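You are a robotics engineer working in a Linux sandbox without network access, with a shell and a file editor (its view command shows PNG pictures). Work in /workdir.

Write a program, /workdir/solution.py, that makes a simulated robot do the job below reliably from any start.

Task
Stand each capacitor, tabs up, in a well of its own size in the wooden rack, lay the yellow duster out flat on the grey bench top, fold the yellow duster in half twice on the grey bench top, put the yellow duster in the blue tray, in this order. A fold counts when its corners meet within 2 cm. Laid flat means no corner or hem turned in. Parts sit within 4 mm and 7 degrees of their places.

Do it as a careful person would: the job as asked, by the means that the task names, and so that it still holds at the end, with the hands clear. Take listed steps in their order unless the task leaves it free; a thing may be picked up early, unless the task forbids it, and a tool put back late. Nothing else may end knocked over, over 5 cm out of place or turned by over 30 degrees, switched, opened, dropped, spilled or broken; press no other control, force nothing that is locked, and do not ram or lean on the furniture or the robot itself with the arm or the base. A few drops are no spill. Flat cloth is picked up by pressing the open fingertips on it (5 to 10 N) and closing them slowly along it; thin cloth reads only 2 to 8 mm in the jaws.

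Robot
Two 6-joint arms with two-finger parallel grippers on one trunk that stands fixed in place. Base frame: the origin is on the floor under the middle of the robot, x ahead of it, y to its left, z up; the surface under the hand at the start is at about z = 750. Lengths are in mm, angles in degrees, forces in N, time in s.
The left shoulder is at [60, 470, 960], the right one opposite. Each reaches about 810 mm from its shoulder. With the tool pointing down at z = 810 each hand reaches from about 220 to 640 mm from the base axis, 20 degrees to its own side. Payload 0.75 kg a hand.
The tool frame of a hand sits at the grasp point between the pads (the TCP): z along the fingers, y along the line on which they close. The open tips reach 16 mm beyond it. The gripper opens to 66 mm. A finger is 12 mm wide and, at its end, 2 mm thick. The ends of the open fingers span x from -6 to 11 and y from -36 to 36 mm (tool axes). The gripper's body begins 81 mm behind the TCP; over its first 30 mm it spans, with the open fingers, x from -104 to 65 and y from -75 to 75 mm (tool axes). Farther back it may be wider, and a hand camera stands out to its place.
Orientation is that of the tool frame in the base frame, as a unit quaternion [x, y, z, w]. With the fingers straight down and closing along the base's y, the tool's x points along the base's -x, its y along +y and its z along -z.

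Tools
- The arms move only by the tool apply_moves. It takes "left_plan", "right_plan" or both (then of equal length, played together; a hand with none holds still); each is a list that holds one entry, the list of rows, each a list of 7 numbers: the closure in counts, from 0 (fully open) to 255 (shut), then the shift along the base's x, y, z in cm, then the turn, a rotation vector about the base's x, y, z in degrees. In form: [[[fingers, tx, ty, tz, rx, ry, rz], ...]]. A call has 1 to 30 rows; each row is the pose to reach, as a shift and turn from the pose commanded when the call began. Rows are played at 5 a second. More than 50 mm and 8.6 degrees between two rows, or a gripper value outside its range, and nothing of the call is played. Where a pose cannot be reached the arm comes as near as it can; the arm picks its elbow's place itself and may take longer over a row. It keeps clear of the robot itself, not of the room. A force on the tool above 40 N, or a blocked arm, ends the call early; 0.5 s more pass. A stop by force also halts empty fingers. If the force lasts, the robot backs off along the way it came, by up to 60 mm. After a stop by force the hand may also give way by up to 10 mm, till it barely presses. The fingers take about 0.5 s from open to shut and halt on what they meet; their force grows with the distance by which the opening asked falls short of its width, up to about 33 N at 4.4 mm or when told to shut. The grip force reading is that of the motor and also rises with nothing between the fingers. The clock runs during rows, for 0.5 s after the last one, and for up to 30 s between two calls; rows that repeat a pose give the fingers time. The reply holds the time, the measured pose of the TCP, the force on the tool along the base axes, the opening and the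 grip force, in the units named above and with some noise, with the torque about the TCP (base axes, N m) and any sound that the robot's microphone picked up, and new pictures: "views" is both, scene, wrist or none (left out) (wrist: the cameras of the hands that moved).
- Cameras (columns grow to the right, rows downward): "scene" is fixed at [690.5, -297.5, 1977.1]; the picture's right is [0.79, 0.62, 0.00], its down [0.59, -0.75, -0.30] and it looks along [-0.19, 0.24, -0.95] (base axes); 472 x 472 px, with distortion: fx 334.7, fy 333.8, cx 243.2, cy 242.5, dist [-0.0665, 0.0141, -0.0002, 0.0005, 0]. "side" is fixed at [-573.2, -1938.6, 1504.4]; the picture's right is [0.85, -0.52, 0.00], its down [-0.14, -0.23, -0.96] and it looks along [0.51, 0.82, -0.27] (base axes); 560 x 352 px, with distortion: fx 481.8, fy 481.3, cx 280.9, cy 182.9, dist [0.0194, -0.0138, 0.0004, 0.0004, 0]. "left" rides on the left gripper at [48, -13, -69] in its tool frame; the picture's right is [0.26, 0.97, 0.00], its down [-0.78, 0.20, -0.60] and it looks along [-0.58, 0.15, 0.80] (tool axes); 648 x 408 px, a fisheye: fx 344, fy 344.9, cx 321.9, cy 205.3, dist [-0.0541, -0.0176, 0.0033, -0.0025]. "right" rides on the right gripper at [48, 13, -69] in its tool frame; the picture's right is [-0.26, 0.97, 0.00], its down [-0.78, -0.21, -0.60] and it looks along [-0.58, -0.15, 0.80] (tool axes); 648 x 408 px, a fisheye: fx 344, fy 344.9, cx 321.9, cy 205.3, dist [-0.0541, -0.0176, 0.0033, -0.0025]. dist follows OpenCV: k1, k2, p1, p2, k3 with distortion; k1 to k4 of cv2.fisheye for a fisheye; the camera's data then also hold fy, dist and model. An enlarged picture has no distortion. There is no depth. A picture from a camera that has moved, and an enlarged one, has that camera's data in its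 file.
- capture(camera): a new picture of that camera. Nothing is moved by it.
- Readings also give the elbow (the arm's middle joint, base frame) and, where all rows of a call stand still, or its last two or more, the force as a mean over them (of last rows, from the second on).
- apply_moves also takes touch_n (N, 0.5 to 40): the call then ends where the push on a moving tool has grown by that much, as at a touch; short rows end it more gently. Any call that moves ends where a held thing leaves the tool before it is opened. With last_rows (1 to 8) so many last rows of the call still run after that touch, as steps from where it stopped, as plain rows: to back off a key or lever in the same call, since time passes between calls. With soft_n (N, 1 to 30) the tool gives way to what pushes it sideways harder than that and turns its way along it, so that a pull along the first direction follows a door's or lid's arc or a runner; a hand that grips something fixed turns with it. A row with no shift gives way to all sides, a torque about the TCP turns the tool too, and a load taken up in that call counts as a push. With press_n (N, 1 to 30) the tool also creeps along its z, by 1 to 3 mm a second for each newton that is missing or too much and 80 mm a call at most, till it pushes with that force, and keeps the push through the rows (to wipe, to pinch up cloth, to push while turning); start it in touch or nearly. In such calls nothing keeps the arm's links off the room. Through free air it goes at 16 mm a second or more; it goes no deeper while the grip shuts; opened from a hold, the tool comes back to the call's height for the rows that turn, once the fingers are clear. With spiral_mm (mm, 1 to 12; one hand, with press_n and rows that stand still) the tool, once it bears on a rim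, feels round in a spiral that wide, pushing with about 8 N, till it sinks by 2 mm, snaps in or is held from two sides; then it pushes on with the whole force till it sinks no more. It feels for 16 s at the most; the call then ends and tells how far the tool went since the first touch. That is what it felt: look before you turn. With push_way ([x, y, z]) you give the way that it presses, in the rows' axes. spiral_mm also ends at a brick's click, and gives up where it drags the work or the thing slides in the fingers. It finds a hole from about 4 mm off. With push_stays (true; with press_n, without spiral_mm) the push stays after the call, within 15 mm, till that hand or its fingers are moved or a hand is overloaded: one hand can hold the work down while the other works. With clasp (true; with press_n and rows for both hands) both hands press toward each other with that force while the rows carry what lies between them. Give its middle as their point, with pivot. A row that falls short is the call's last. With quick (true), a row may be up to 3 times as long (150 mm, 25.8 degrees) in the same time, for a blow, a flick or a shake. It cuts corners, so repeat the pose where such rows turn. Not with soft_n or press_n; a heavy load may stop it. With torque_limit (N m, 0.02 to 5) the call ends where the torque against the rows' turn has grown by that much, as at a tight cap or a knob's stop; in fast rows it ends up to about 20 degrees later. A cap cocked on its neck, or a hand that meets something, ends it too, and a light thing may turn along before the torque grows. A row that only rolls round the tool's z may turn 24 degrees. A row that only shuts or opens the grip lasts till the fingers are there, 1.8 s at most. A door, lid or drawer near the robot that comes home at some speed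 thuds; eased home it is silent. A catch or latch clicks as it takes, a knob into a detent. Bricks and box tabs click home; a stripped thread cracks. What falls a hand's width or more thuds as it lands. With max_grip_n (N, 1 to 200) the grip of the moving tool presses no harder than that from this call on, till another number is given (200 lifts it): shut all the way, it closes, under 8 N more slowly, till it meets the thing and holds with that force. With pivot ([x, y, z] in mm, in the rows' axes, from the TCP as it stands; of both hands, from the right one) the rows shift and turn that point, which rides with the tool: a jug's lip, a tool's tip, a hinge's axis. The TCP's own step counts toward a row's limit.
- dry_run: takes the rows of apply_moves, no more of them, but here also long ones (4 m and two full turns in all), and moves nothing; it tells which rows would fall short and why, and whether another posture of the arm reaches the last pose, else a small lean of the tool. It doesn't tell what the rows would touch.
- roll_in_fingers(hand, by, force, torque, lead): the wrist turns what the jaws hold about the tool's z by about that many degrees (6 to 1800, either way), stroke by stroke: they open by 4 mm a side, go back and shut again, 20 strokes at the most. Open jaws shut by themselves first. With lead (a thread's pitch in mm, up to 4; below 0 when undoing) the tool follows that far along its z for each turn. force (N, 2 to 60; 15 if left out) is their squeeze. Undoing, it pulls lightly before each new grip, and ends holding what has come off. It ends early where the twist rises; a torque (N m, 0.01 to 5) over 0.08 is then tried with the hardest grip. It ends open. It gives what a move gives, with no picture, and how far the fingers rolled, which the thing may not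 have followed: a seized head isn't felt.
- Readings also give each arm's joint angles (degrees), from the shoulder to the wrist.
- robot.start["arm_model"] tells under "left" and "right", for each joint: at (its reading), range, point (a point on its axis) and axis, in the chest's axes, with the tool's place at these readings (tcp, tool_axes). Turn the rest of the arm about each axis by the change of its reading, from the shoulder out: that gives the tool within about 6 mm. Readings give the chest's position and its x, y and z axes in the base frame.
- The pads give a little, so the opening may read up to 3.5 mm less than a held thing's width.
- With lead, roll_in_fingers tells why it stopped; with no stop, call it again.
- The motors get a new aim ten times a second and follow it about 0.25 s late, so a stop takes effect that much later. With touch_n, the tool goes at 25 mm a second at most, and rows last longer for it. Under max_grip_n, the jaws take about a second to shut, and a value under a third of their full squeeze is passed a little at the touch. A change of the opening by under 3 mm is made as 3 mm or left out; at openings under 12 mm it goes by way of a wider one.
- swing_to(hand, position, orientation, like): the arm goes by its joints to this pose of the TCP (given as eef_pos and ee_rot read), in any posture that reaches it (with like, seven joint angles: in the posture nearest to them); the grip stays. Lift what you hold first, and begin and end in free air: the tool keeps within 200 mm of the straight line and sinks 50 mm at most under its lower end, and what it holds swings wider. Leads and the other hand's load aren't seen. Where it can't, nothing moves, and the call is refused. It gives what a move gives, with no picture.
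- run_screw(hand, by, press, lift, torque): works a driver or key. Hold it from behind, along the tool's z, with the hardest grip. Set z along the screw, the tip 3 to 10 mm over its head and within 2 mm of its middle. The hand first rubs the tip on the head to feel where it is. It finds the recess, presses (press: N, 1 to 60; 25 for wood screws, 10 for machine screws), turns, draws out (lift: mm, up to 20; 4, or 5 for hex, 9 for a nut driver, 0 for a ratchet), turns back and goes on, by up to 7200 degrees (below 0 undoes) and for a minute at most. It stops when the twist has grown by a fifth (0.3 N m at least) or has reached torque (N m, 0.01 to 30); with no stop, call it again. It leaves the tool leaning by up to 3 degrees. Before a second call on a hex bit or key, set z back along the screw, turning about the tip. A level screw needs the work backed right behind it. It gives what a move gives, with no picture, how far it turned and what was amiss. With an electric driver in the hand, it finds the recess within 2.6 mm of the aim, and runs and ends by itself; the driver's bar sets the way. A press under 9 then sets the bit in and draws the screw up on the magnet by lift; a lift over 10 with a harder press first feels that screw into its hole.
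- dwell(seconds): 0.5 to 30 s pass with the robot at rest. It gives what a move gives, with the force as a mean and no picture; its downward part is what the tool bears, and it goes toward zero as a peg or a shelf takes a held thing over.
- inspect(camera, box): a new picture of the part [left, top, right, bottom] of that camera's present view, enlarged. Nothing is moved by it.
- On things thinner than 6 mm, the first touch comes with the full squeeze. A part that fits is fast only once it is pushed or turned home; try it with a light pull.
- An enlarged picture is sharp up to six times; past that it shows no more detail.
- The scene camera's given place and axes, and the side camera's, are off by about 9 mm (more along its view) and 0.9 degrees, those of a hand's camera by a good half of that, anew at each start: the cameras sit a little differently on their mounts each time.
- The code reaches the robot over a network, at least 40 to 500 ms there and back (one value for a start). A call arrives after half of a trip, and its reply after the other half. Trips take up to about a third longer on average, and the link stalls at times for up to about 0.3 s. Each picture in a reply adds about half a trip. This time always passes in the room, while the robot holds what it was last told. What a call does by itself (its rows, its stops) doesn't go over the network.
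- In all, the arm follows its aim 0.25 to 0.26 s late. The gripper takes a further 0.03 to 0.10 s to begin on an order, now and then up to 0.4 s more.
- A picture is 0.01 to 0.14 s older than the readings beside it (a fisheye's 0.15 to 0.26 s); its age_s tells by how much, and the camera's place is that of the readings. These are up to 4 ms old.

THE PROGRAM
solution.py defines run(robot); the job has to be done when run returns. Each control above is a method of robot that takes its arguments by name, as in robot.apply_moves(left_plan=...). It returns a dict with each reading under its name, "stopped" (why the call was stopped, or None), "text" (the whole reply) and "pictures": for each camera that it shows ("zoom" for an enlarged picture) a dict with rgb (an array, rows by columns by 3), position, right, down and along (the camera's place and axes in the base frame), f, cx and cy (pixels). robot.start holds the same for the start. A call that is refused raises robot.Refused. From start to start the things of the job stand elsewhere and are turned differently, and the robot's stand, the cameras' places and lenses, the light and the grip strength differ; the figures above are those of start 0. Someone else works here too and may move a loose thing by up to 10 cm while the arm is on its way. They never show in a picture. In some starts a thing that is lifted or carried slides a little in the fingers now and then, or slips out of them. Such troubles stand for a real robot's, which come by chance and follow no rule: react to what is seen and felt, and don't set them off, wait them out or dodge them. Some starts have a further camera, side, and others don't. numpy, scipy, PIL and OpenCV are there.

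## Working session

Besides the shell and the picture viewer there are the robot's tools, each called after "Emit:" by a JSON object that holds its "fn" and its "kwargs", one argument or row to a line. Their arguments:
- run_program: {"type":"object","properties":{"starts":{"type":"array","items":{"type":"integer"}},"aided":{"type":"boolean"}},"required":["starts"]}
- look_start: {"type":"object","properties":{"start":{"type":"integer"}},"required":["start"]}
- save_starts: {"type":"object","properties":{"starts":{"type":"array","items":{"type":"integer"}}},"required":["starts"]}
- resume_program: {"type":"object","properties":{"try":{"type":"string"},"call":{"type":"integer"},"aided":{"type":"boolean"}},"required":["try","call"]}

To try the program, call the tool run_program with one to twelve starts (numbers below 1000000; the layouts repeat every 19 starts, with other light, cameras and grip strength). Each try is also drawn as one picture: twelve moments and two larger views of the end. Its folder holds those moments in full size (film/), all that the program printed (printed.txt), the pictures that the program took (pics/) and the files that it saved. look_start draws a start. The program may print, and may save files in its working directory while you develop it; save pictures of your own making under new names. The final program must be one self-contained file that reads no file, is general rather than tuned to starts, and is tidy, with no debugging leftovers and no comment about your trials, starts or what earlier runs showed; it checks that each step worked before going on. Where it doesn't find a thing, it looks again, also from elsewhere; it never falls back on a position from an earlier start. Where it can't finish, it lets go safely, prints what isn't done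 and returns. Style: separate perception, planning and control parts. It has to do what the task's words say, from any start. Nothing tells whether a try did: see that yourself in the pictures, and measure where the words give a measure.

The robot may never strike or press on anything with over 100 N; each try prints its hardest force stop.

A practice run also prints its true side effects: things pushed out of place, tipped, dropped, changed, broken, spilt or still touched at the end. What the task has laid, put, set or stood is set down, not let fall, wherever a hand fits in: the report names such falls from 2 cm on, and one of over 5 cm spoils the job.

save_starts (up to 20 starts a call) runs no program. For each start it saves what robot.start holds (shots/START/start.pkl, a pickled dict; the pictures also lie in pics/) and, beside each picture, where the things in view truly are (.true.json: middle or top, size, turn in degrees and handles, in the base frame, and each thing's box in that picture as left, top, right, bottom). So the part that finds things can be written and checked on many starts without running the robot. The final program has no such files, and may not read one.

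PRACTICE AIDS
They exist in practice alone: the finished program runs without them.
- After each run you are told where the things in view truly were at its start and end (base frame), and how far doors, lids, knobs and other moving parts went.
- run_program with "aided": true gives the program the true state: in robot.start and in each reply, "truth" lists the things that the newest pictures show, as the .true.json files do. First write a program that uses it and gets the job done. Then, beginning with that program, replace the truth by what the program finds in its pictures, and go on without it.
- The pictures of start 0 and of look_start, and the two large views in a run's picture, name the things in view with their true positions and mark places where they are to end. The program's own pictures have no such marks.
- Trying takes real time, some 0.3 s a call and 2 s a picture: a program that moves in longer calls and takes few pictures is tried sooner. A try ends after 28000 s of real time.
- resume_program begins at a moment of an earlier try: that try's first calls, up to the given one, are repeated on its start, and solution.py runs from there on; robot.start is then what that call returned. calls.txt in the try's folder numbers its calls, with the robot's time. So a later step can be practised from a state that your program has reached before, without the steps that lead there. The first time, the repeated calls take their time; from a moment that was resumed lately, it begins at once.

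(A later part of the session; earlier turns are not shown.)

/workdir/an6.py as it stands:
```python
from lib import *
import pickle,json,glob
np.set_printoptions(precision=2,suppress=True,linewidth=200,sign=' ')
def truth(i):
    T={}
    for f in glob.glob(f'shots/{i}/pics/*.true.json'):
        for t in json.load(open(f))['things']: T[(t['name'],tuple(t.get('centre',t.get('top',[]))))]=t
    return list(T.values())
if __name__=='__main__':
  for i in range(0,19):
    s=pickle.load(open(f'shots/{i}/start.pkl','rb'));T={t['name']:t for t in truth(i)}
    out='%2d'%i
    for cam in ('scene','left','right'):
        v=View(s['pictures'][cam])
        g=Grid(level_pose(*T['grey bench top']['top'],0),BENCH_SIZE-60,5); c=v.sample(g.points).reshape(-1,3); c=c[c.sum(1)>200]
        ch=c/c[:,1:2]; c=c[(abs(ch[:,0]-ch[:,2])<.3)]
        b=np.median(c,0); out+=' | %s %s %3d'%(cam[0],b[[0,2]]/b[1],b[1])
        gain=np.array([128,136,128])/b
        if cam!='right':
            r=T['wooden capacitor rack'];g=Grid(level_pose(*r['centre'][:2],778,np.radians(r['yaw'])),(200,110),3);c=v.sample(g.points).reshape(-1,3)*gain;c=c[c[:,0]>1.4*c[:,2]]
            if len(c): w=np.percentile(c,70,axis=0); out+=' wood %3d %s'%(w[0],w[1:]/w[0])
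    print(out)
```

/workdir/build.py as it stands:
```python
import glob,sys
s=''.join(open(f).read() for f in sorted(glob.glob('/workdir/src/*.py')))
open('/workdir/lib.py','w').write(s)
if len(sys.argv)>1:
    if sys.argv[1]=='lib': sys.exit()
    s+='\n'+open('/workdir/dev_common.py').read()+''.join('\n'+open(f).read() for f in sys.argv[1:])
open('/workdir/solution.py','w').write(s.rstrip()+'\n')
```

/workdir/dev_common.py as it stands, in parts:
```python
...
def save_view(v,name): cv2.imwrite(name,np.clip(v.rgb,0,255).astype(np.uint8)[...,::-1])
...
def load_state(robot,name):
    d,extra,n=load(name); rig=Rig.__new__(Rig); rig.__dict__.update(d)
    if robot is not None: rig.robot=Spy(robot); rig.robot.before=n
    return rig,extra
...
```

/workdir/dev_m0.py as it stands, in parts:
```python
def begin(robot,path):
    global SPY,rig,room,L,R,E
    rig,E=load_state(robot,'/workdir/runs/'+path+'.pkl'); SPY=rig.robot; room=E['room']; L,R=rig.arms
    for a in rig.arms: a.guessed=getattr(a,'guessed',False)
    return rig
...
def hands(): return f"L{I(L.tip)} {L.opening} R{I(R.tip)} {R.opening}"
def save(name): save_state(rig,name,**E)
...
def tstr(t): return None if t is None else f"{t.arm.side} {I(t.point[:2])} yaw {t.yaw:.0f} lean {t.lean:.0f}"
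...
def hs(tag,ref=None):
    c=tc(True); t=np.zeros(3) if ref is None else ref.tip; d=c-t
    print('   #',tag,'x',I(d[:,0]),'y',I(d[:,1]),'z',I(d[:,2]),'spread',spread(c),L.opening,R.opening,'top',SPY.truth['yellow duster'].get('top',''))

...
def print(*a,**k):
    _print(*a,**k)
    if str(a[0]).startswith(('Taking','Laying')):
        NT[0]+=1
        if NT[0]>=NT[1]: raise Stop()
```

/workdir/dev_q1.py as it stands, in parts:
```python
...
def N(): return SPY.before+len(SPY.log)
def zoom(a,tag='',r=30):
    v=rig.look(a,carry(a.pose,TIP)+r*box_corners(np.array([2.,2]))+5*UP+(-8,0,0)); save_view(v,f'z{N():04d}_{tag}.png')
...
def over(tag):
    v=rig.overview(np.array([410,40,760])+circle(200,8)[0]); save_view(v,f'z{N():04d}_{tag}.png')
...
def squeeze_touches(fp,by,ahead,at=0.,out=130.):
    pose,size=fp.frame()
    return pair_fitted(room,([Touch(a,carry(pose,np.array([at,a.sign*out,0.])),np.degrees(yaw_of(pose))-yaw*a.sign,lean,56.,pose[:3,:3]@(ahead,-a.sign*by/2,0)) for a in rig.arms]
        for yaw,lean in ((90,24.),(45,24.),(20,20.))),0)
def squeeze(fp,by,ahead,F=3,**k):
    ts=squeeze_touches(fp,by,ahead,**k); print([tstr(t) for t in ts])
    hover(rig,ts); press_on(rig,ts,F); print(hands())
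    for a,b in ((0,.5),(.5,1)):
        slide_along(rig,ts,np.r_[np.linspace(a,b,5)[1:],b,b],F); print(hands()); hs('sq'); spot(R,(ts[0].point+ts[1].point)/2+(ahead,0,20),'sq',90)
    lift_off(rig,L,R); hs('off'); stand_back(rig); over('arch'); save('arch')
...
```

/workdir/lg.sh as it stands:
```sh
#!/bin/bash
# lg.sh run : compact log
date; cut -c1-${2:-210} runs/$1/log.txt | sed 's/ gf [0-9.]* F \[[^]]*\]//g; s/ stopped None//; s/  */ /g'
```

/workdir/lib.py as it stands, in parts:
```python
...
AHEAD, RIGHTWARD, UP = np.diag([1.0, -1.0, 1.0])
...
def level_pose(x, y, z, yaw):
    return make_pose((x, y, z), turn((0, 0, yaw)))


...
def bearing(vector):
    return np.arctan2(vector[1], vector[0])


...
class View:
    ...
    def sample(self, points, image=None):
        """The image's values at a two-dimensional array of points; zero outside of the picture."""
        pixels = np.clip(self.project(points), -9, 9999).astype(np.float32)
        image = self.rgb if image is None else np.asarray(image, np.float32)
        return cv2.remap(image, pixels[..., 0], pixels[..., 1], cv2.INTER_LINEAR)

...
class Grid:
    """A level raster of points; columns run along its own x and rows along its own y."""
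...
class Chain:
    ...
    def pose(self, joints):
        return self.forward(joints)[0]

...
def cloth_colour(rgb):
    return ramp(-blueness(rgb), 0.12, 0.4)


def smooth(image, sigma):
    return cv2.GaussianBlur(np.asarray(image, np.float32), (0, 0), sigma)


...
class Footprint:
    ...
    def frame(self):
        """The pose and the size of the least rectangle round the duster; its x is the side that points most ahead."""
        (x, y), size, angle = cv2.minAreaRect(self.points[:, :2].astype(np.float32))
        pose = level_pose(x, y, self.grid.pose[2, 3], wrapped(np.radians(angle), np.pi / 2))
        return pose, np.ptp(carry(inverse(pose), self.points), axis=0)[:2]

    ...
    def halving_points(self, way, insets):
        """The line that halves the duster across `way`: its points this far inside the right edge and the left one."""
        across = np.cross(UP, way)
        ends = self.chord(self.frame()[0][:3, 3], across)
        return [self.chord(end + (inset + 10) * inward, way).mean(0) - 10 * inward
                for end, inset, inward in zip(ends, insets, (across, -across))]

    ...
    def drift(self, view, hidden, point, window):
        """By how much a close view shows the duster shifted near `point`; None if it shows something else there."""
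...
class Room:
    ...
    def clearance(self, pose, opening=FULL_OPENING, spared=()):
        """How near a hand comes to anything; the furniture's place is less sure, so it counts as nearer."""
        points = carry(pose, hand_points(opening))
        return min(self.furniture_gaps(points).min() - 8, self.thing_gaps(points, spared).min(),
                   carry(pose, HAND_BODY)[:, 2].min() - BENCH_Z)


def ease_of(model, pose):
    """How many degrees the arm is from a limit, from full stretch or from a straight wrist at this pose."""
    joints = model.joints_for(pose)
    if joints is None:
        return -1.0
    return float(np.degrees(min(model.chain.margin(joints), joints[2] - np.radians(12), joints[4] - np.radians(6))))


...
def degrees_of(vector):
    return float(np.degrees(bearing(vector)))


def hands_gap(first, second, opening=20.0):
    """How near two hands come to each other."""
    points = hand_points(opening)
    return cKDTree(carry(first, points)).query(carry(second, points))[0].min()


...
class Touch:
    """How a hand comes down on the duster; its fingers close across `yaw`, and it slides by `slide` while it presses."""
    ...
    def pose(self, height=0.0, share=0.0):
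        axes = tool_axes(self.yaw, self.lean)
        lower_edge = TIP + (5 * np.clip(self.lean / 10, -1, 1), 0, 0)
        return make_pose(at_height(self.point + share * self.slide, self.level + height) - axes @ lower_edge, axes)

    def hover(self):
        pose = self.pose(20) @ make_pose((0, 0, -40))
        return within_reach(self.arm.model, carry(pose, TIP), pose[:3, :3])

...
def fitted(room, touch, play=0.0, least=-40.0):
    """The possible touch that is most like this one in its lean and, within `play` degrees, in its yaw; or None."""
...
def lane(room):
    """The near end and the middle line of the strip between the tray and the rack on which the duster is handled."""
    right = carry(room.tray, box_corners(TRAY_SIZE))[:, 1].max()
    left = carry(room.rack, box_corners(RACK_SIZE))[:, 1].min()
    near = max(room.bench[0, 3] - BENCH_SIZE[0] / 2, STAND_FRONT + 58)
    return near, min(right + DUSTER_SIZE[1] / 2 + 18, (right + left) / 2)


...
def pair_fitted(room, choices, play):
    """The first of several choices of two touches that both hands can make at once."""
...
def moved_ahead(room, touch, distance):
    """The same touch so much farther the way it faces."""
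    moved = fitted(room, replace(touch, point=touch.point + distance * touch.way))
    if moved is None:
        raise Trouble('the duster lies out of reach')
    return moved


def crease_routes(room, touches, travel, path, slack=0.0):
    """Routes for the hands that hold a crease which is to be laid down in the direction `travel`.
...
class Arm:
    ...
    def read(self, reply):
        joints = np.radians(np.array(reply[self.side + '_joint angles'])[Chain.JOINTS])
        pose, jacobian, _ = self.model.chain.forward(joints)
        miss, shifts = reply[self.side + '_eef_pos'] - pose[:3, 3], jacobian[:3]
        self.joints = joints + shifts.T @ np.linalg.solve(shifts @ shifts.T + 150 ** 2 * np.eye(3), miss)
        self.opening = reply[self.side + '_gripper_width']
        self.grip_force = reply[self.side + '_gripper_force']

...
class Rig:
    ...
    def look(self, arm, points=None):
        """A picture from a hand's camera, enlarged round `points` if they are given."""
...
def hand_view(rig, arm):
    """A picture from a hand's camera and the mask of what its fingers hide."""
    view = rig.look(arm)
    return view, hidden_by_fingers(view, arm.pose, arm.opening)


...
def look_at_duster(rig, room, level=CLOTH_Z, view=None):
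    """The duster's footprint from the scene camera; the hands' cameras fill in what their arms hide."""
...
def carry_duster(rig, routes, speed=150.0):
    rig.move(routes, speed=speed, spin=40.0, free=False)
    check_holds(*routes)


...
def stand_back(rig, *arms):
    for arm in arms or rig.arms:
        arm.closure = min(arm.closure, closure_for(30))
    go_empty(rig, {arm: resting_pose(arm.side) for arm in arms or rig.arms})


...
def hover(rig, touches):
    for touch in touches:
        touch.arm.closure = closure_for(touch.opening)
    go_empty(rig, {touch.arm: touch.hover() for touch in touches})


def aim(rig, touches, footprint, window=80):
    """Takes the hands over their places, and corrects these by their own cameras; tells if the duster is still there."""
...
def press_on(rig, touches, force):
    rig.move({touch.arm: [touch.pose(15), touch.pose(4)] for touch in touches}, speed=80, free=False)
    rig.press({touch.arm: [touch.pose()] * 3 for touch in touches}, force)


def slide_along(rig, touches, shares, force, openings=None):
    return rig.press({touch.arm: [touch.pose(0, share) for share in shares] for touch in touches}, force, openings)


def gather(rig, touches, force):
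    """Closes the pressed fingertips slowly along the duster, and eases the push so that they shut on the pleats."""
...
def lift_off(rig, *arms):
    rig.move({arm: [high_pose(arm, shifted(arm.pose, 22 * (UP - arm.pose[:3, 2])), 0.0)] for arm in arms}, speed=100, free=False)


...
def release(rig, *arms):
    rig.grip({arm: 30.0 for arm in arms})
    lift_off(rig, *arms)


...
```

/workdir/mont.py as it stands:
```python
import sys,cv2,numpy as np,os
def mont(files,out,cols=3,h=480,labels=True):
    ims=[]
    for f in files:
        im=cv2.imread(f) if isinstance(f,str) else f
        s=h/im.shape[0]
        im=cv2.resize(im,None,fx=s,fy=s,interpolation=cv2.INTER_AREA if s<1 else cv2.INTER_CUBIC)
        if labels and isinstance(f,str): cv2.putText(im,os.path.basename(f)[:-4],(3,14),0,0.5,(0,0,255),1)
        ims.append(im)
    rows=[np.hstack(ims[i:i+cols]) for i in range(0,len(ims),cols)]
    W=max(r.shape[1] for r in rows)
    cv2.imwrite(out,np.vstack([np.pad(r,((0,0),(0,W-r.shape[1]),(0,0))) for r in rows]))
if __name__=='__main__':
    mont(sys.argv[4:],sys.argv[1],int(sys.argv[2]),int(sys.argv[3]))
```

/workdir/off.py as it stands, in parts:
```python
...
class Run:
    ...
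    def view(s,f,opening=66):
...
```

```bash
cd /workdir && ./lg.sh 107_start10; ls runs/107_start10; python3 mont.py v/a.png 2 500 runs/107_start10/z*.png
```

```text
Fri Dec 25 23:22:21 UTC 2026
 look_at_duster call 363 t 634.5 area 60.1 frame [202, 303] [291, -117]/0.95/3 [489, -114]/0.85/1 [493, 180]/0.84/1 [295, 183]/0.73/2 truth [[300, 185, 751], [294, -108, 751], [291, -112, 759], [296, 182, 752]
 # START x [300, 294, 291, 296] y [185, -108, -112, 182] z [751, 751, 759, 752] spread 297 30.3 30.3 top 
['left [393, 163] yaw -91 lean 24', 'right [389, -97] yaw 89 lean 24']
L[394, 158, 755] 55.1 R[389, -94, 755] 56.2
L[407, 139, 755] 55.1 R[404, -76, 755] 55.9
 # sq x [317, 313, 311, 314] y [174, -103, -107, 172] z [751, 751, 758, 752] spread 281 55.1 55.9 top 
L[422, 114, 755] 55.1 R[420, -51, 755] 55.9
 # sq x [331, 329, 326, 328] y [147, -77, -81, 142] z [751, 751, 758, 752] spread 228 55.1 55.9 top 
 # off x [329, 325, 323, 325] y [146, -79, -83, 140] z [751, 751, 759, 752] spread 229 55.5 55.5 top 
STATE arch call 377 t 655.8 real 43
 look_at_duster call 379 t 655.8 area 44.3 frame [204, 230] [323, -87]/0.88/3 [516, -79]/0.86/0 [521, 137]/0.85/2 [325, 144]/0.56/3 truth [[329, 146, 751], [325, -79, 751], [323, -83, 759], [325, 140, 752]] sp
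arch.pkl
calls.txt
film
film.png
log.txt
pics
printed.txt
solution.py
z0370_sq.png
z0373_sq.png
z0377_arch.png
z0381_front.png
```

View /workdir/v/a.png

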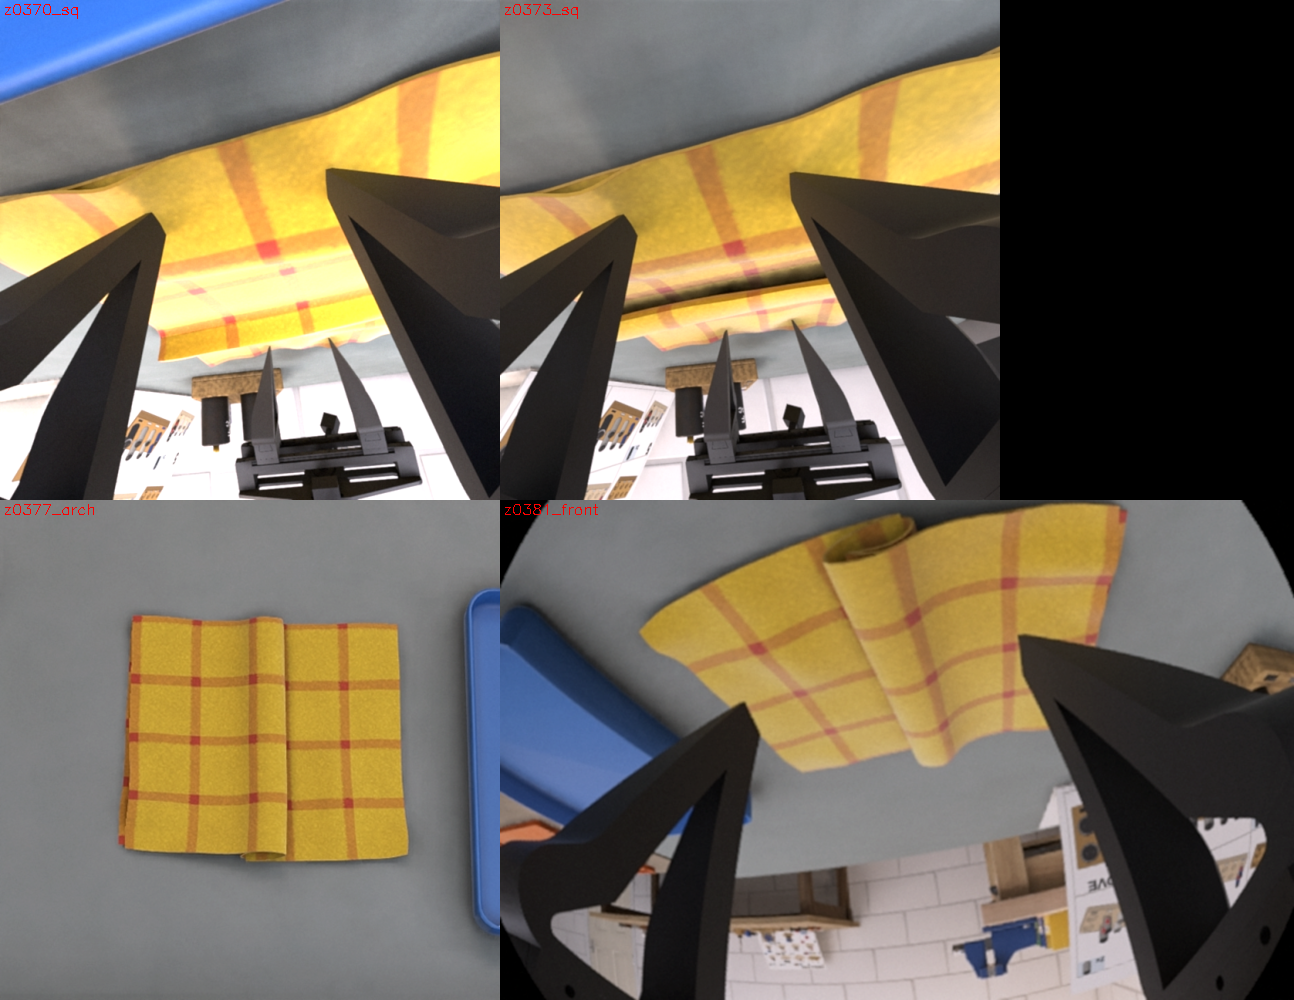

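```bash
cd /workdir
python3 - <<'E'
s=open('/workdir/dev_q1.py').read()
open('/workdir/dev_q0.py','w').write(s[:s.index('def squeeze(')])
E
cat > dev_q2.py <<'E'
def squeeze(fp,by,ahead,F=3,**k):
    ts=squeeze_touches(fp,by,ahead,**k); print([tstr(t) for t in ts])
    hover(rig,ts); press_on(rig,ts,F); print(hands())
    slide_along(rig,ts,np.r_[np.linspace(0,1,7)[1:],1,1],F); print(hands())
    lift_off(rig,L,R); hs('off'); stand_back(rig); over('arch'); save('arch')
def clamp_touches(fp,lean,op,depth,opl=60.):
    far,near=fp.halving_points(fp.frame()[0][:3,1],(17,depth)); yaw=degrees_of(far-near)
    return pair_fitted(room,([Touch(L,far,yaw,3.,opl),Touch(R,near,yaw,lean,op)] for lean in (lean,)),0)
LAY2=((120,890,0,30,1),(120,887,5,42,.45),(120,885,10,55,0),(105,858,10,58,0),(70,828,10,58,0),(25,795,20,55,0),(-5,774,30,50,0),(-13,768,35,48,0))
def routes2(ts,lay):
    x,y,_=(ts[0].point+ts[1].point)/2
    lay=[(x,lane(room)[1]+aside,*rest) for aside,*rest in lay]
    rise=[(x,y,790,0,0,1),(x,y+5,830,0,5,1),(x,y+30,895,0,15,1),*lay[:3]]
    return [crease_routes(room,ts,RIGHTWARD,path,slack=3.) for path in (rise,lay[2:])]
def clamp(lean=38.,op=60.,depth=4.,F=(7,5),lay=LAY2):
    fp=look_at_duster(rig,room); ts=clamp_touches(fp,lean,op,depth); print([tstr(t) for t in ts])
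    rise,down=routes2(ts,lay)
    hover(rig,ts); save_view(rig.look(R),f'z{N():04d}_front.png')
    for w in (1,-1): fp.drift(*hand_view(rig,R),ts[1].point+(25,w*75,0),60)
    press_on(rig,ts,F); print(hands()); zoom(R,'pressed',40); gather(rig,ts,F); print(hands()); zoom(R,'gathered',40)
    carry_duster(rig,{t.arm:[t.pose(12)] for t in ts},30)
    carry_duster(rig,rise,110); zoom(R,'hang',60); over('hang'); carry_duster(rig,down,100); release(rig,*rig.arms)
    stand_back(rig); over('end'); hs('END'); save('folded2')
def run(robot):
    begin(robot,'103_start10/03_fold_away'); stand_back(rig)
    try:
        fp=look_at_duster(rig,room); hs('START')
        squeeze(fp,60,45); clamp()
    except Trouble as t: print('TROUBLE',t)
E
cat > an80.py <<'E'
from off import *
rig,E=load_state(None,'runs/103_start10/03_fold_away.pkl'); L,R=rig.arms; room=E['room']
for x in (320,335,350,370):
    ts=[fitted(room,t) for t in (Touch(R,np.array([x,34,751.5]),0,40.,60.),Touch(L,np.array([x+175,34,751.5]),0,3.,60.))]
    print(x,[t and (t.yaw,t.lean) for t in ts],round(hands_gap(*(t.pose() for t in ts))),[(l,round(ease_of(R.model,replace(ts[0],lean=l).pose())),round(room.clearance(replace(ts[0],lean=l).pose()))) for l in (30,35,40,44)])
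E
python3 an80.py
```

```text
320 [(np.float64(0.0), np.float64(37.0)), (np.float64(0.0), np.float64(18.0))] 48 [(30, 18, 23), (35, 18, 17), (40, 17, 13), (44, 16, 3)]
335 [(np.float64(0.0), np.float64(40.0)), (np.float64(0.0), np.float64(21.0))] 45 [(30, 17, 32), (35, 17, 25), (40, 16, 17), (44, 16, 10)]
350 [(np.float64(0.0), np.float64(40.0)), (np.float64(0.0), np.float64(27.0))] 24 [(30, 16, 32), (35, 16, 25), (40, 16, 17), (44, 15, 10)]
370 [(np.float64(0.0), np.float64(40.0)), (np.float64(0.0), np.float64(24.0))] 35 [(30, 15, 32), (35, 15, 25), (40, 14, 17), (44, 14, 10)]
```

```bash
cd /workdir && sed -i 's/squeeze(fp,60,45)/squeeze(fp,60,36)/' dev_q2.py && python3 build.py dev_m0.py dev_q0.py dev_q2.py
```

```text
(no output)
```

Emit:
{"fn": "resume_program", "kwargs": {
  "try": "runs/103_start10",
  "call": 360,
  "aided": true
}}

```text
start 10: the program ran to its end; ended at 695 s after 44 calls; force stops 0; side effects: none; picture: runs/108_start10/film.png
truly, at the start (base frame, mm): wooden capacitor rack middle [543.0, 396.0, 764.0], turned -104.0 degrees; blue capacitor middle [366.0, 269.0, 782.0], turned -74.0 degrees; blue capacitor middle [428.0, 604.0, 782.0], turned -96.0 degrees; white capacitor middle [337.0, 369.0, 785.0], turned -73.0 degrees; white capacitor middle [274.0, 465.0, 785.0], turned -102.0 degrees; silver capacitor middle [297.0, 543.0, 789.0], turned -63.0 degrees; silver capacitor middle [408.0, 390.0, 789.0], turned -90.0 degrees; black capacitor middle [343.0, 469.0, 793.0], turned -111.0 degrees; black capacitor middle [289.0, 273.0, 793.0], turned -110.0 degrees; yellow duster middle [381.0, 66.0, 768.0], its own corners [[467.0, 90.0, 751.0], [519.0, 37.0, 763.0], [248.0, 75.0, 752.0], [349.0, 164.0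, 751.0]], 26% lying open; grey bench top top [550.0, 115.0, 750.0], turned 90.0 degrees; duster tray top [400.0, -250.0, 754.0], turned -90.0 degrees; blue tray middle [400.0, -250.0, 765.0], turned -90.0 degrees
truly, at the end (base frame, mm): wooden capacitor rack middle [544.0, 397.0, 764.0], turned -104.0 degrees; blue capacitor middle [600.0, 474.0, 790.0], turned -54.0 degrees; blue capacitor middle [544.0, 488.0, 790.0], turned 35.0 degrees; white capacitor middle [588.0, 421.0, 793.0], turned -73.0 degrees; white capacitor middle [531.0, 435.0, 793.0], turned -103.0 degrees; silver capacitor middle [516.0, 379.0, 797.0], turned -84.0 degrees; silver capacitor middle [573.0, 365.0, 797.0], turned -90.0 degrees; black capacitor middle [557.0, 305.0, 801.0], turned -121.0 degrees; black capacitor middle [501.0, 319.0, 801.0], turned -100.0 degrees; yellow duster middle [424.0, 63.0, 760.0], its own corners [[341.0, 134.0, 769.0], [348.0, 108.0, 751.0], [343.0, 105.0, 752.0], [338.0, 129.0, 773.0]], 23% lying open; grey bench top top [550.0, 115.0, 750.0], turned 90.0 degrees; duster tray top [400.0, -250.0, 754.0], turned -90.0 degrees; blue tray middle [400.0, -250.0, 765.0], turned -90.0 degrees; wire brush middle [330.0, -750.0, 770.0], turned 160.0 degrees
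```

```bash
cd /workdir && ./lg.sh 108_start10; python3 mont.py v/a.png 3 400 runs/108_start10/z*.png
```

```text
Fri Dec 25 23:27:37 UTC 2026
 look_at_duster call 363 t 634.5 area 60.1 frame [202, 303] [291, -117]/0.95/3 [489, -114]/0.85/1 [493, 180]/0.84/1 [295, 183]/0.73/2 truth [[300, 185, 751], [294, -108, 751], [291, -112, 759], [296, 182, 752]
 # START x [300, 294, 291, 296] y [185, -108, -112, 182] z [751, 751, 759, 752] spread 297 30.3 30.3 top 
['left [393, 163] yaw -91 lean 24', 'right [389, -97] yaw 89 lean 24']
L[393, 158, 755] 56.2 R[388, -94, 755] 56.2
L[425, 131, 755] 56.2 R[420, -67, 755] 56.2
 # off x [334, 327, 326, 332] y [167, -94, -100, 165] z [751, 751, 758, 752] spread 267 56.2 56.2 top 
STATE arch call 372 t 653.2 real 28
 look_at_duster call 374 t 653.2 area 50.8 frame [208, 268] [326, -104]/0.93/2 [520, -92]/0.89/1 [527, 150]/0.86/2 [331, 165]/0.78/2 truth [[334, 167, 751], [327, -94, 751], [326, -100, 758], [332, 165, 752]] 
['left [499, 29] yaw -1 lean 21', 'right [322, 32] yaw -1 lean 38']
 drift None cost 0.084
 drift None cost 0.096
L[502, 29, 754] 60.3 R[323, 31, 754] 60.3
L[505, 27, 757] 3.3 R[327, 36, 761] 2.6
 # carry_duster x [342, 340, 339, 340] y [143, -109, -109, 141] z [751, 751, 759, 752] spread 252 3.3 2.6 top 
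 # carry_duster x [344, 341, 337, 340] y [163, 121, 119, 172] z [772, 751, 751, 786] spread 64 3.3 2.6 top 
 # carry_duster x [339, 346, 341, 335] y [136, 109, 107, 132] z [769, 751, 752, 773] spread 34 3.3 2.6 top 
 # END x [339, 346, 341, 336] y [136, 110, 107, 131] z [769, 751, 752, 773] spread 34 30.3 29.6 top 
STATE folded2 call 404 t 694.3 real 141
```

View /workdir/v/a.png

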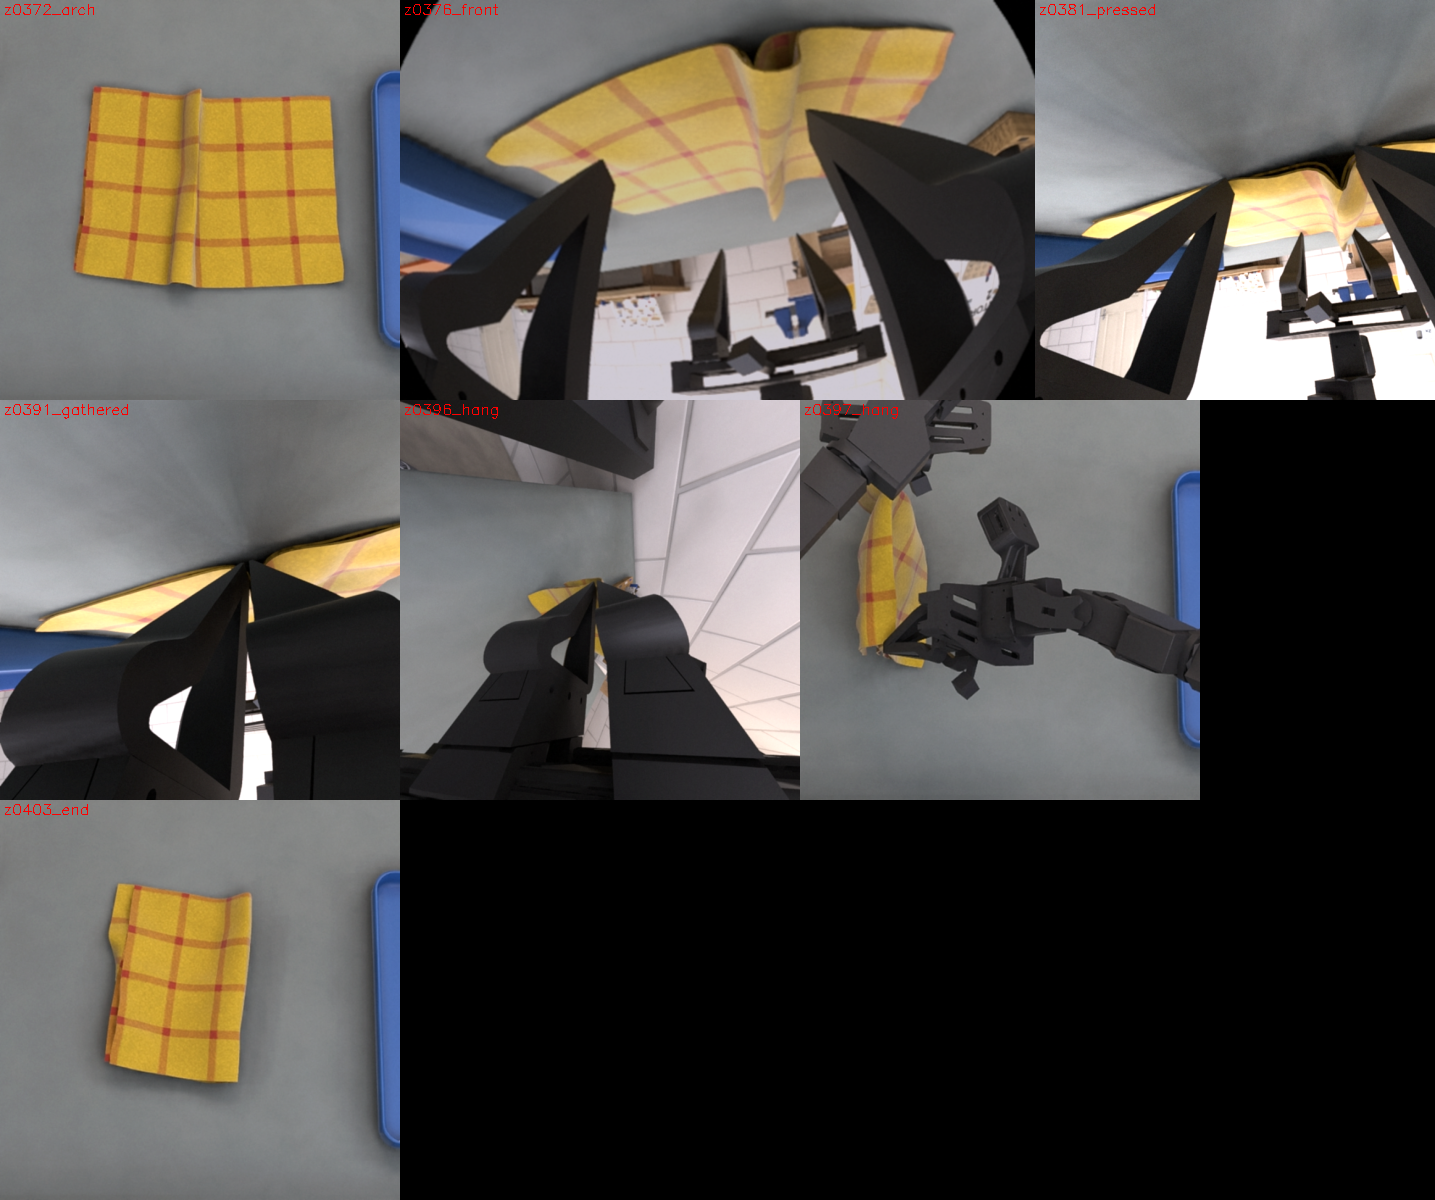

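```bash
cd /workdir
python3 - <<'E'
s=open('/workdir/dev_q2.py').read()
s=s[:s.index('def clamp(')]+'''
def hem_ahead(view,t):
    strip=Grid(level_pose(*t.point,bearing(t.way)),(90,t.opening+10),0.5)
    cloth=ndimage.binary_opening(cloth_colour(view.sample(strip.points,smooth(view.rgb,0.7)))>0.4,np.ones((1,6)))
    ahead=strip.local[0,cloth.argmax(1),0]; r=[np.median(ahead[:16]),np.median(ahead[-16:])]; print('hem',r,np.round(ahead[::6])); return max(r)
def seed(fp,op=60.,to=32.,F=9):
    t=clamp_touches(fp,22.,44.,0,op)[0]; print(tstr(t))
    aim(rig,[t],fp); press_on(rig,[t],F)
    slide_along(rig,[t],[1]*6,F,np.r_[np.linspace(op,to,5)[1:],to,to]); print(hands()); zoom(L,'seed',40)
    lift_off(rig,L); stand_back(rig); over('seed'); hs('seeded'); save('seeded')
def clamp(lean=38.,op=46.,depth=8.,F=(7,4),lay=LAY2):
    fp=look_at_duster(rig,room); ts=clamp_touches(fp,lean,op,depth,52.); print([tstr(t) for t in ts])
    hover(rig,ts); v=rig.look(R); save_view(v,f'z{N():04d}_front.png')
    ts[1]=moved_ahead(room,ts[1],hem_ahead(v,ts[1])+depth); print(tstr(ts[1]))
    rise,down=routes2(ts,lay)
    press_on(rig,ts,F); print(hands()); zoom(R,'pressed',40); gather(rig,ts,F); print(hands())
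    carry_duster(rig,{t.arm:[t.pose(12)] for t in ts},30)
    carry_duster(rig,rise,110); over('hang'); carry_duster(rig,down,100); release(rig,*rig.arms)
    stand_back(rig); over('end'); hs('END'); save('folded2')
def run(robot):
    begin(robot,'103_start10/03_fold_away'); stand_back(rig)
    try:
        fp=look_at_duster(rig,room); hs('START')
        seed(fp); fp=look_at_duster(rig,room)
        squeeze(fp,52,22); clamp()
    except Trouble as t: print('TROUBLE',t)
'''
s=s.replace("LAY2=((120,890,0,30,1),(120,887,5,42,.45),(120,885,10,55,0),(105,858,10,58,0),(70,828,10,58,0),(25,795,20,55,0),(-5,774,30,50,0),(-13,768,35,48,0))",
"LAY2=((120,902,0,30,1),(120,899,5,42,.45),(120,897,10,55,0),(105,867,10,58,0),(65,833,10,58,0),(15,797,15,55,0),(-15,774,25,50,0),(-23,768,30,48,0))")
s=s.replace("(x,y+30,895,","(x,y+30,905,")
open('/workdir/dev_q3.py','w').write(s)
E
python3 build.py dev_m0.py dev_q0.py dev_q3.py
```

```text
(no output)
```

Emit:
{"fn": "resume_program", "kwargs": {
  "try": "runs/103_start10",
  "call": 360,
  "aided": true
}}

```text
start 10: the program ran to its end; ended at 710 s after 50 calls; force stops 0; side effects: none; picture: runs/109_start10/film.png
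truly, at the start (base frame, mm): wooden capacitor rack middle [543.0, 396.0, 764.0], turned -104.0 degrees; blue capacitor middle [366.0, 269.0, 782.0], turned -74.0 degrees; blue capacitor middle [428.0, 604.0, 782.0], turned -96.0 degrees; white capacitor middle [337.0, 369.0, 785.0], turned -73.0 degrees; white capacitor middle [274.0, 465.0, 785.0], turned -102.0 degrees; silver capacitor middle [297.0, 543.0, 789.0], turned -63.0 degrees; silver capacitor middle [408.0, 390.0, 789.0], turned -90.0 degrees; black capacitor middle [343.0, 469.0, 793.0], turned -111.0 degrees; black capacitor middle [289.0, 273.0, 793.0], turned -110.0 degrees; yellow duster middle [381.0, 66.0, 768.0], its own corners [[467.0, 90.0, 751.0], [519.0, 37.0, 763.0], [248.0, 75.0, 752.0], [349.0, 164.0, 751.0]], 26% lying open; grey bench top top [550.0, 115.0, 750.0], turned 90.0 degrees; duster tray top [400.0, -250.0, 754.0], turned -90.0 degrees; blue tray middle [400.0, -250.0, 765.0], turned -90.0 degrees
truly, at the end (base frame, mm): wooden capacitor rack middle [544.0, 397.0, 764.0], turned -104.0 degrees; blue capacitor middle [600.0, 474.0, 790.0], turned -54.0 degrees; blue capacitor middle [544.0, 488.0, 790.0], turned 35.0 degrees; white capacitor middle [588.0, 421.0, 793.0], turned -73.0 degrees; white capacitor middle [531.0, 435.0, 793.0], turned -103.0 degrees; silver capacitor middle [516.0, 379.0, 797.0], turned -84.0 degrees; silver capacitor middle [573.0, 365.0, 797.0], turned -90.0 degrees; black capacitor middle [557.0, 305.0, 801.0], turned -121.0 degrees; black capacitor middle [501.0, 319.0, 801.0], turned -100.0 degrees; yellow duster middle [435.0, 56.0, 764.0], its own corners [[449.0, 170.0, 751.0], [413.0, 126.0, 751.0], [336.0, 111.0, 751.0], [343.0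, 128.0, 751.0]], 27% lying open; grey bench top top [550.0, 115.0, 750.0], turned 90.0 degrees; duster tray top [400.0, -250.0, 754.0], turned -90.0 degrees; blue tray middle [400.0, -250.0, 765.0], turned -90.0 degrees; wire brush middle [330.0, -750.0, 770.0], turned 160.0 degrees
```

```bash
cd /workdir && ./lg.sh 109_start10; python3 mont.py v/a.png 4 350 runs/109_start10/z*.png
```

```text
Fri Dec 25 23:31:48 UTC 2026
 look_at_duster call 363 t 634.5 area 60.1 frame [202, 303] [291, -117]/0.95/3 [489, -114]/0.85/1 [493, 180]/0.84/1 [295, 183]/0.73/2 truth [[300, 185, 751], [294, -108, 751], [291, -112, 759], [296, 182, 752]
 # START x [300, 294, 291, 296] y [185, -108, -112, 182] z [751, 751, 759, 752] spread 297 30.3 30.3 top 
left [474, 32] yaw -1 lean 12
 drift [ 3. 0. 0.] cost 0.008
 aim call 366 t 640.0 (True, ['left [477, 32] yaw -1 lean 12'])
L[476, 33, 754] 31.8 R[278, -440, 1004] 30.3
 # seeded x [311, 308, 308, 308] y [184, -107, -112, 182] z [751, 751, 759, 752] spread 296 31.8 30.3 top 
STATE seeded call 375 t 653.3 real 29
 look_at_duster call 377 t 653.3 area 57.0 frame [205, 299] [308, -116]/0.91/2 [504, -99]/0.88/1 [505, 172]/0.85/2 [307, 182]/0.74/2 truth [[311, 184, 751], [308, -107, 751], [308, -112, 759], [308, 182, 752]]
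['left [402, 163] yaw -90 lean 24', 'right [400, -97] yaw 90 lean 24']
L[403, 159, 755] 55.9 R[400, -92, 755] 56.2
L[424, 138, 755] 55.9 R[423, -70, 755] 56.2
 # off x [334, 334, 334, 331] y [171, -103, -109, 169] z [751, 751, 757, 752] spread 280 55.9 56.2 top 
STATE arch call 385 t 672.6 real 50
 look_at_duster call 387 t 672.6 area 51.3 frame [209, 280] [334, -113]/0.92/3 [526, -80]/0.88/1 [528, 151]/0.85/1 [330, 169]/0.77/2 truth [[334, 171, 751], [334, -103, 751], [334, -109, 757], [331, 169, 752]]
['left [493, 34] yaw 2 lean 18', 'right [326, 29] yaw 2 lean 38']
hem [np.float64(-2.25), np.float64(-7.0)] [-4. -3. 0. 8. 5. 3. 2. -0. -2. -4. -5. -6. -6. -7. -8. -8. -8. -7. -7.]
right [332, 29] yaw 2 lean 38
L[497, 35, 754] 51.8 R[335, 29, 756] 46.2
L[500, 33, 758] 3.0 R[337, 34, 762] 2.6
 # carry_duster x [356, 342, 344, 345] y [169, -93, -92, 156] z [751, 751, 760, 751] spread 262 3.0 2.6 top 
 # carry_duster x [424, 400, 340, 340] y [190, 125, 124, 167] z [751, 751, 775, 779] spread 109 3.0 2.6 top 
 # carry_duster x [450, 413, 336, 344] y [169, 126, 113, 129] z [751, 751, 751, 751] spread 127 3.0 2.6 top 
 # END x [447, 411, 334, 341] y [173, 128, 113, 130] z [751, 751, 751, 751] spread 127 30.0 30.3 top 
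STATE folded2 call 410 t 709.9 real 139
```

View /workdir/v/a.png

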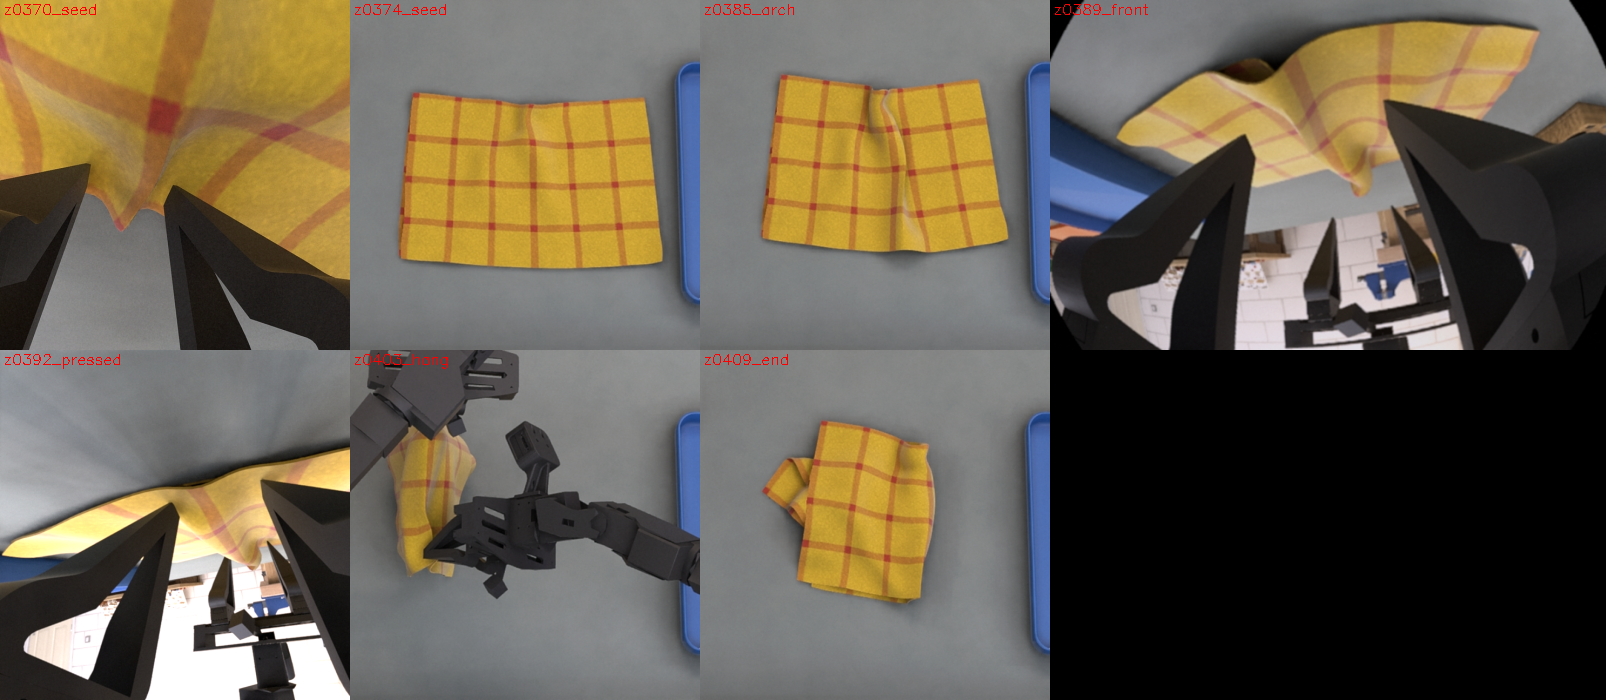

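```bash
cd /workdir
python3 - <<'E'
s=open('/workdir/dev_q3.py').read()
a=s.index('def seed('); b=s.index('def clamp(')
s=s[:a]+'''def seed(fp,ops=(56.,50.),to=(40.,34.),F=(8,6)):
    ts=clamp_touches(fp,22.,ops[1],12,ops[0]); print([tstr(t) for t in ts])
    aim(rig,ts,fp); press_on(rig,ts,F)
    slide_along(rig,ts,[1]*6,F,np.r_[np.linspace(ops,to,5)[1:],[to,to]]); print(hands()); zoom(R,'seed',40)
    lift_off(rig,L,R); stand_back(rig); over('seed'); hs('seeded'); save('seeded')
'''+s[b:]
s=s.replace("squeeze(fp,52,22)","squeeze(fp,48,30,at=-35.)")
open('/workdir/dev_q4.py','w').write(s)
E
python3 build.py dev_m0.py dev_q0.py dev_q4.py
```

```text
(no output)
```

Emit:
{"fn": "resume_program", "kwargs": {
  "try": "runs/103_start10",
  "call": 360,
  "aided": true
}}

```text
start 10: the program ran to its end; ended at 713 s after 50 calls; force stops 0; side effects: none; picture: runs/110_start10/film.png
truly, at the start (base frame, mm): wooden capacitor rack middle [543.0, 396.0, 764.0], turned -104.0 degrees; blue capacitor middle [366.0, 269.0, 782.0], turned -74.0 degrees; blue capacitor middle [428.0, 604.0, 782.0], turned -96.0 degrees; white capacitor middle [337.0, 369.0, 785.0], turned -73.0 degrees; white capacitor middle [274.0, 465.0, 785.0], turned -102.0 degrees; silver capacitor middle [297.0, 543.0, 789.0], turned -63.0 degrees; silver capacitor middle [408.0, 390.0, 789.0], turned -90.0 degrees; black capacitor middle [343.0, 469.0, 793.0], turned -111.0 degrees; black capacitor middle [289.0, 273.0, 793.0], turned -110.0 degrees; yellow duster middle [381.0, 66.0, 768.0], its own corners [[467.0, 90.0, 751.0], [519.0, 37.0, 763.0], [248.0, 75.0, 752.0], [349.0, 164.0, 751.0]], 26% lying open; grey bench top top [550.0, 115.0, 750.0], turned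 90.0 degrees; duster tray top [400.0, -250.0, 754.0], turned -90.0 degrees; blue tray middle [400.0, -250.0, 765.0], turned -90.0 degrees
truly, at the end (base frame, mm): wooden capacitor rack middle [544.0, 397.0, 764.0], turned -104.0 degrees; blue capacitor middle [600.0, 474.0, 790.0], turned -54.0 degrees; blue capacitor middle [544.0, 488.0, 790.0], turned 35.0 degrees; white capacitor middle [588.0, 421.0, 793.0], turned -73.0 degrees; white capacitor middle [531.0, 435.0, 793.0], turned -103.0 degrees; silver capacitor middle [516.0, 379.0, 797.0], turned -84.0 degrees; silver capacitor middle [573.0, 365.0, 797.0], turned -90.0 degrees; black capacitor middle [557.0, 305.0, 801.0], turned -121.0 degrees; black capacitor middle [501.0, 319.0, 801.0], turned -100.0 degrees; yellow duster middle [415.0, 54.0, 755.0], its own corners [[337.0, 143.0, 751.0], [345.0, 144.0, 751.0], [314.0, 104.0, 751.0], [336.0, 144.0, 753.0]], 28% lying open; grey bench top top [550.0, 115.0, 750.0], turned 90.0 degrees; duster tray top [400.0, -250.0, 754.0], turned -90.0 degrees; blue tray middle [400.0, -250.0, 765.0], turned -90.0 degrees; wire brush middle [330.0, -750.0, 770.0], turned 160.0 degrees
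```

```bash
cd /workdir && ./lg.sh 110_start10; python3 mont.py v/a.png 4 350 runs/110_start10/z*.png
```

```text
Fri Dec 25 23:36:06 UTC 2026
 look_at_duster call 363 t 634.5 area 60.1 frame [202, 303] [291, -117]/0.95/3 [489, -114]/0.85/1 [493, 180]/0.84/1 [295, 183]/0.73/2 truth [[300, 185, 751], [294, -108, 751], [291, -112, 759], [296, 182, 752]
 # START x [300, 294, 291, 296] y [185, -108, -112, 182] z [751, 751, 759, 752] spread 297 30.3 30.3 top 
['left [474, 32] yaw -0 lean 12', 'right [303, 34] yaw -0 lean 22']
 drift [ 3. 1. 0.] cost 0.008
 drift [ 1. 0. 0.] cost 0.005
 aim call 367 t 639.9 (True, ['left [477, 33] yaw -0 lean 12', 'right [304, 34] yaw -0 lean 22'])
L[477, 33, 753] 39.2 R[306, 30, 754] 33.3
 # seeded x [298, 294, 291, 293] y [179, -104, -107, 172] z [751, 751, 759, 751] spread 286 41.1 35.1 top 
STATE seeded call 375 t 652.6 real 31
 look_at_duster call 377 t 652.6 area 57.4 frame [203, 291] [291, -112]/0.93/3 [488, -107]/0.88/0 [490, 175]/0.84/2 [294, 177]/0.44/4 truth [[298, 179, 751], [294, -104, 751], [291, -107, 759], [293, 172, 751]
['left [354, 164] yaw -90 lean 24', 'right [354, -96] yaw 90 lean 24']
L[354, 161, 756] 56.2 R[354, -91, 755] 56.2
L[383, 139, 756] 55.9 R[379, -70, 755] 55.9
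 # off x [327, 317, 315, 322] y [162, -90, -94, 156] z [751, 751, 758, 751] spread 256 56.2 56.2 top 
STATE arch call 385 t 671.8 real 56
 look_at_duster call 387 t 671.8 area 50.5 frame [207, 258] [315, -98]/0.88/2 [510, -98]/0.86/1 [520, 152]/0.78/2 [322, 159]/0.50/4 [515, 27]/0.19/0 truth [[327, 162, 751], [317, -90, 751], [315, -94, 758], [3
['left [498, 28] yaw -1 lean 21', 'right [324, 31] yaw -1 lean 38']
hem [np.float64(-10.0), np.float64(-8.0)] [-10. -10. -10. -10. -10. -10. -10. -10. -8. -8. -4. 6. -2. -4. -6. -8. -8. -8. -8.]
right [324, 31] yaw -1 lean 38
L[500, 28, 755] 52.2 R[328, 33, 757] 46.2
L[506, 22, 767] 4.4 R[333, 35, 764] 5.9
 # carry_duster x [337, 315, 310, 329] y [162, -80, -75, 150] z [751, 751, 757, 751] spread 243 4.4 5.2 top 
 # carry_duster x [328, 338, 311, 331] y [169, 157, 146, 182] z [768, 760, 787, 780] spread 42 4.4 4.4 top 
 # carry_duster x [335, 343, 312, 334] y [145, 146, 105, 145] z [751, 751, 751, 753] spread 51 4.4 4.4 top 
 # END x [335, 343, 312, 334] y [145, 146, 106, 146] z [751, 751, 751, 753] spread 51 30.3 30.3 top 
STATE folded2 call 410 t 713.1 real 169
```

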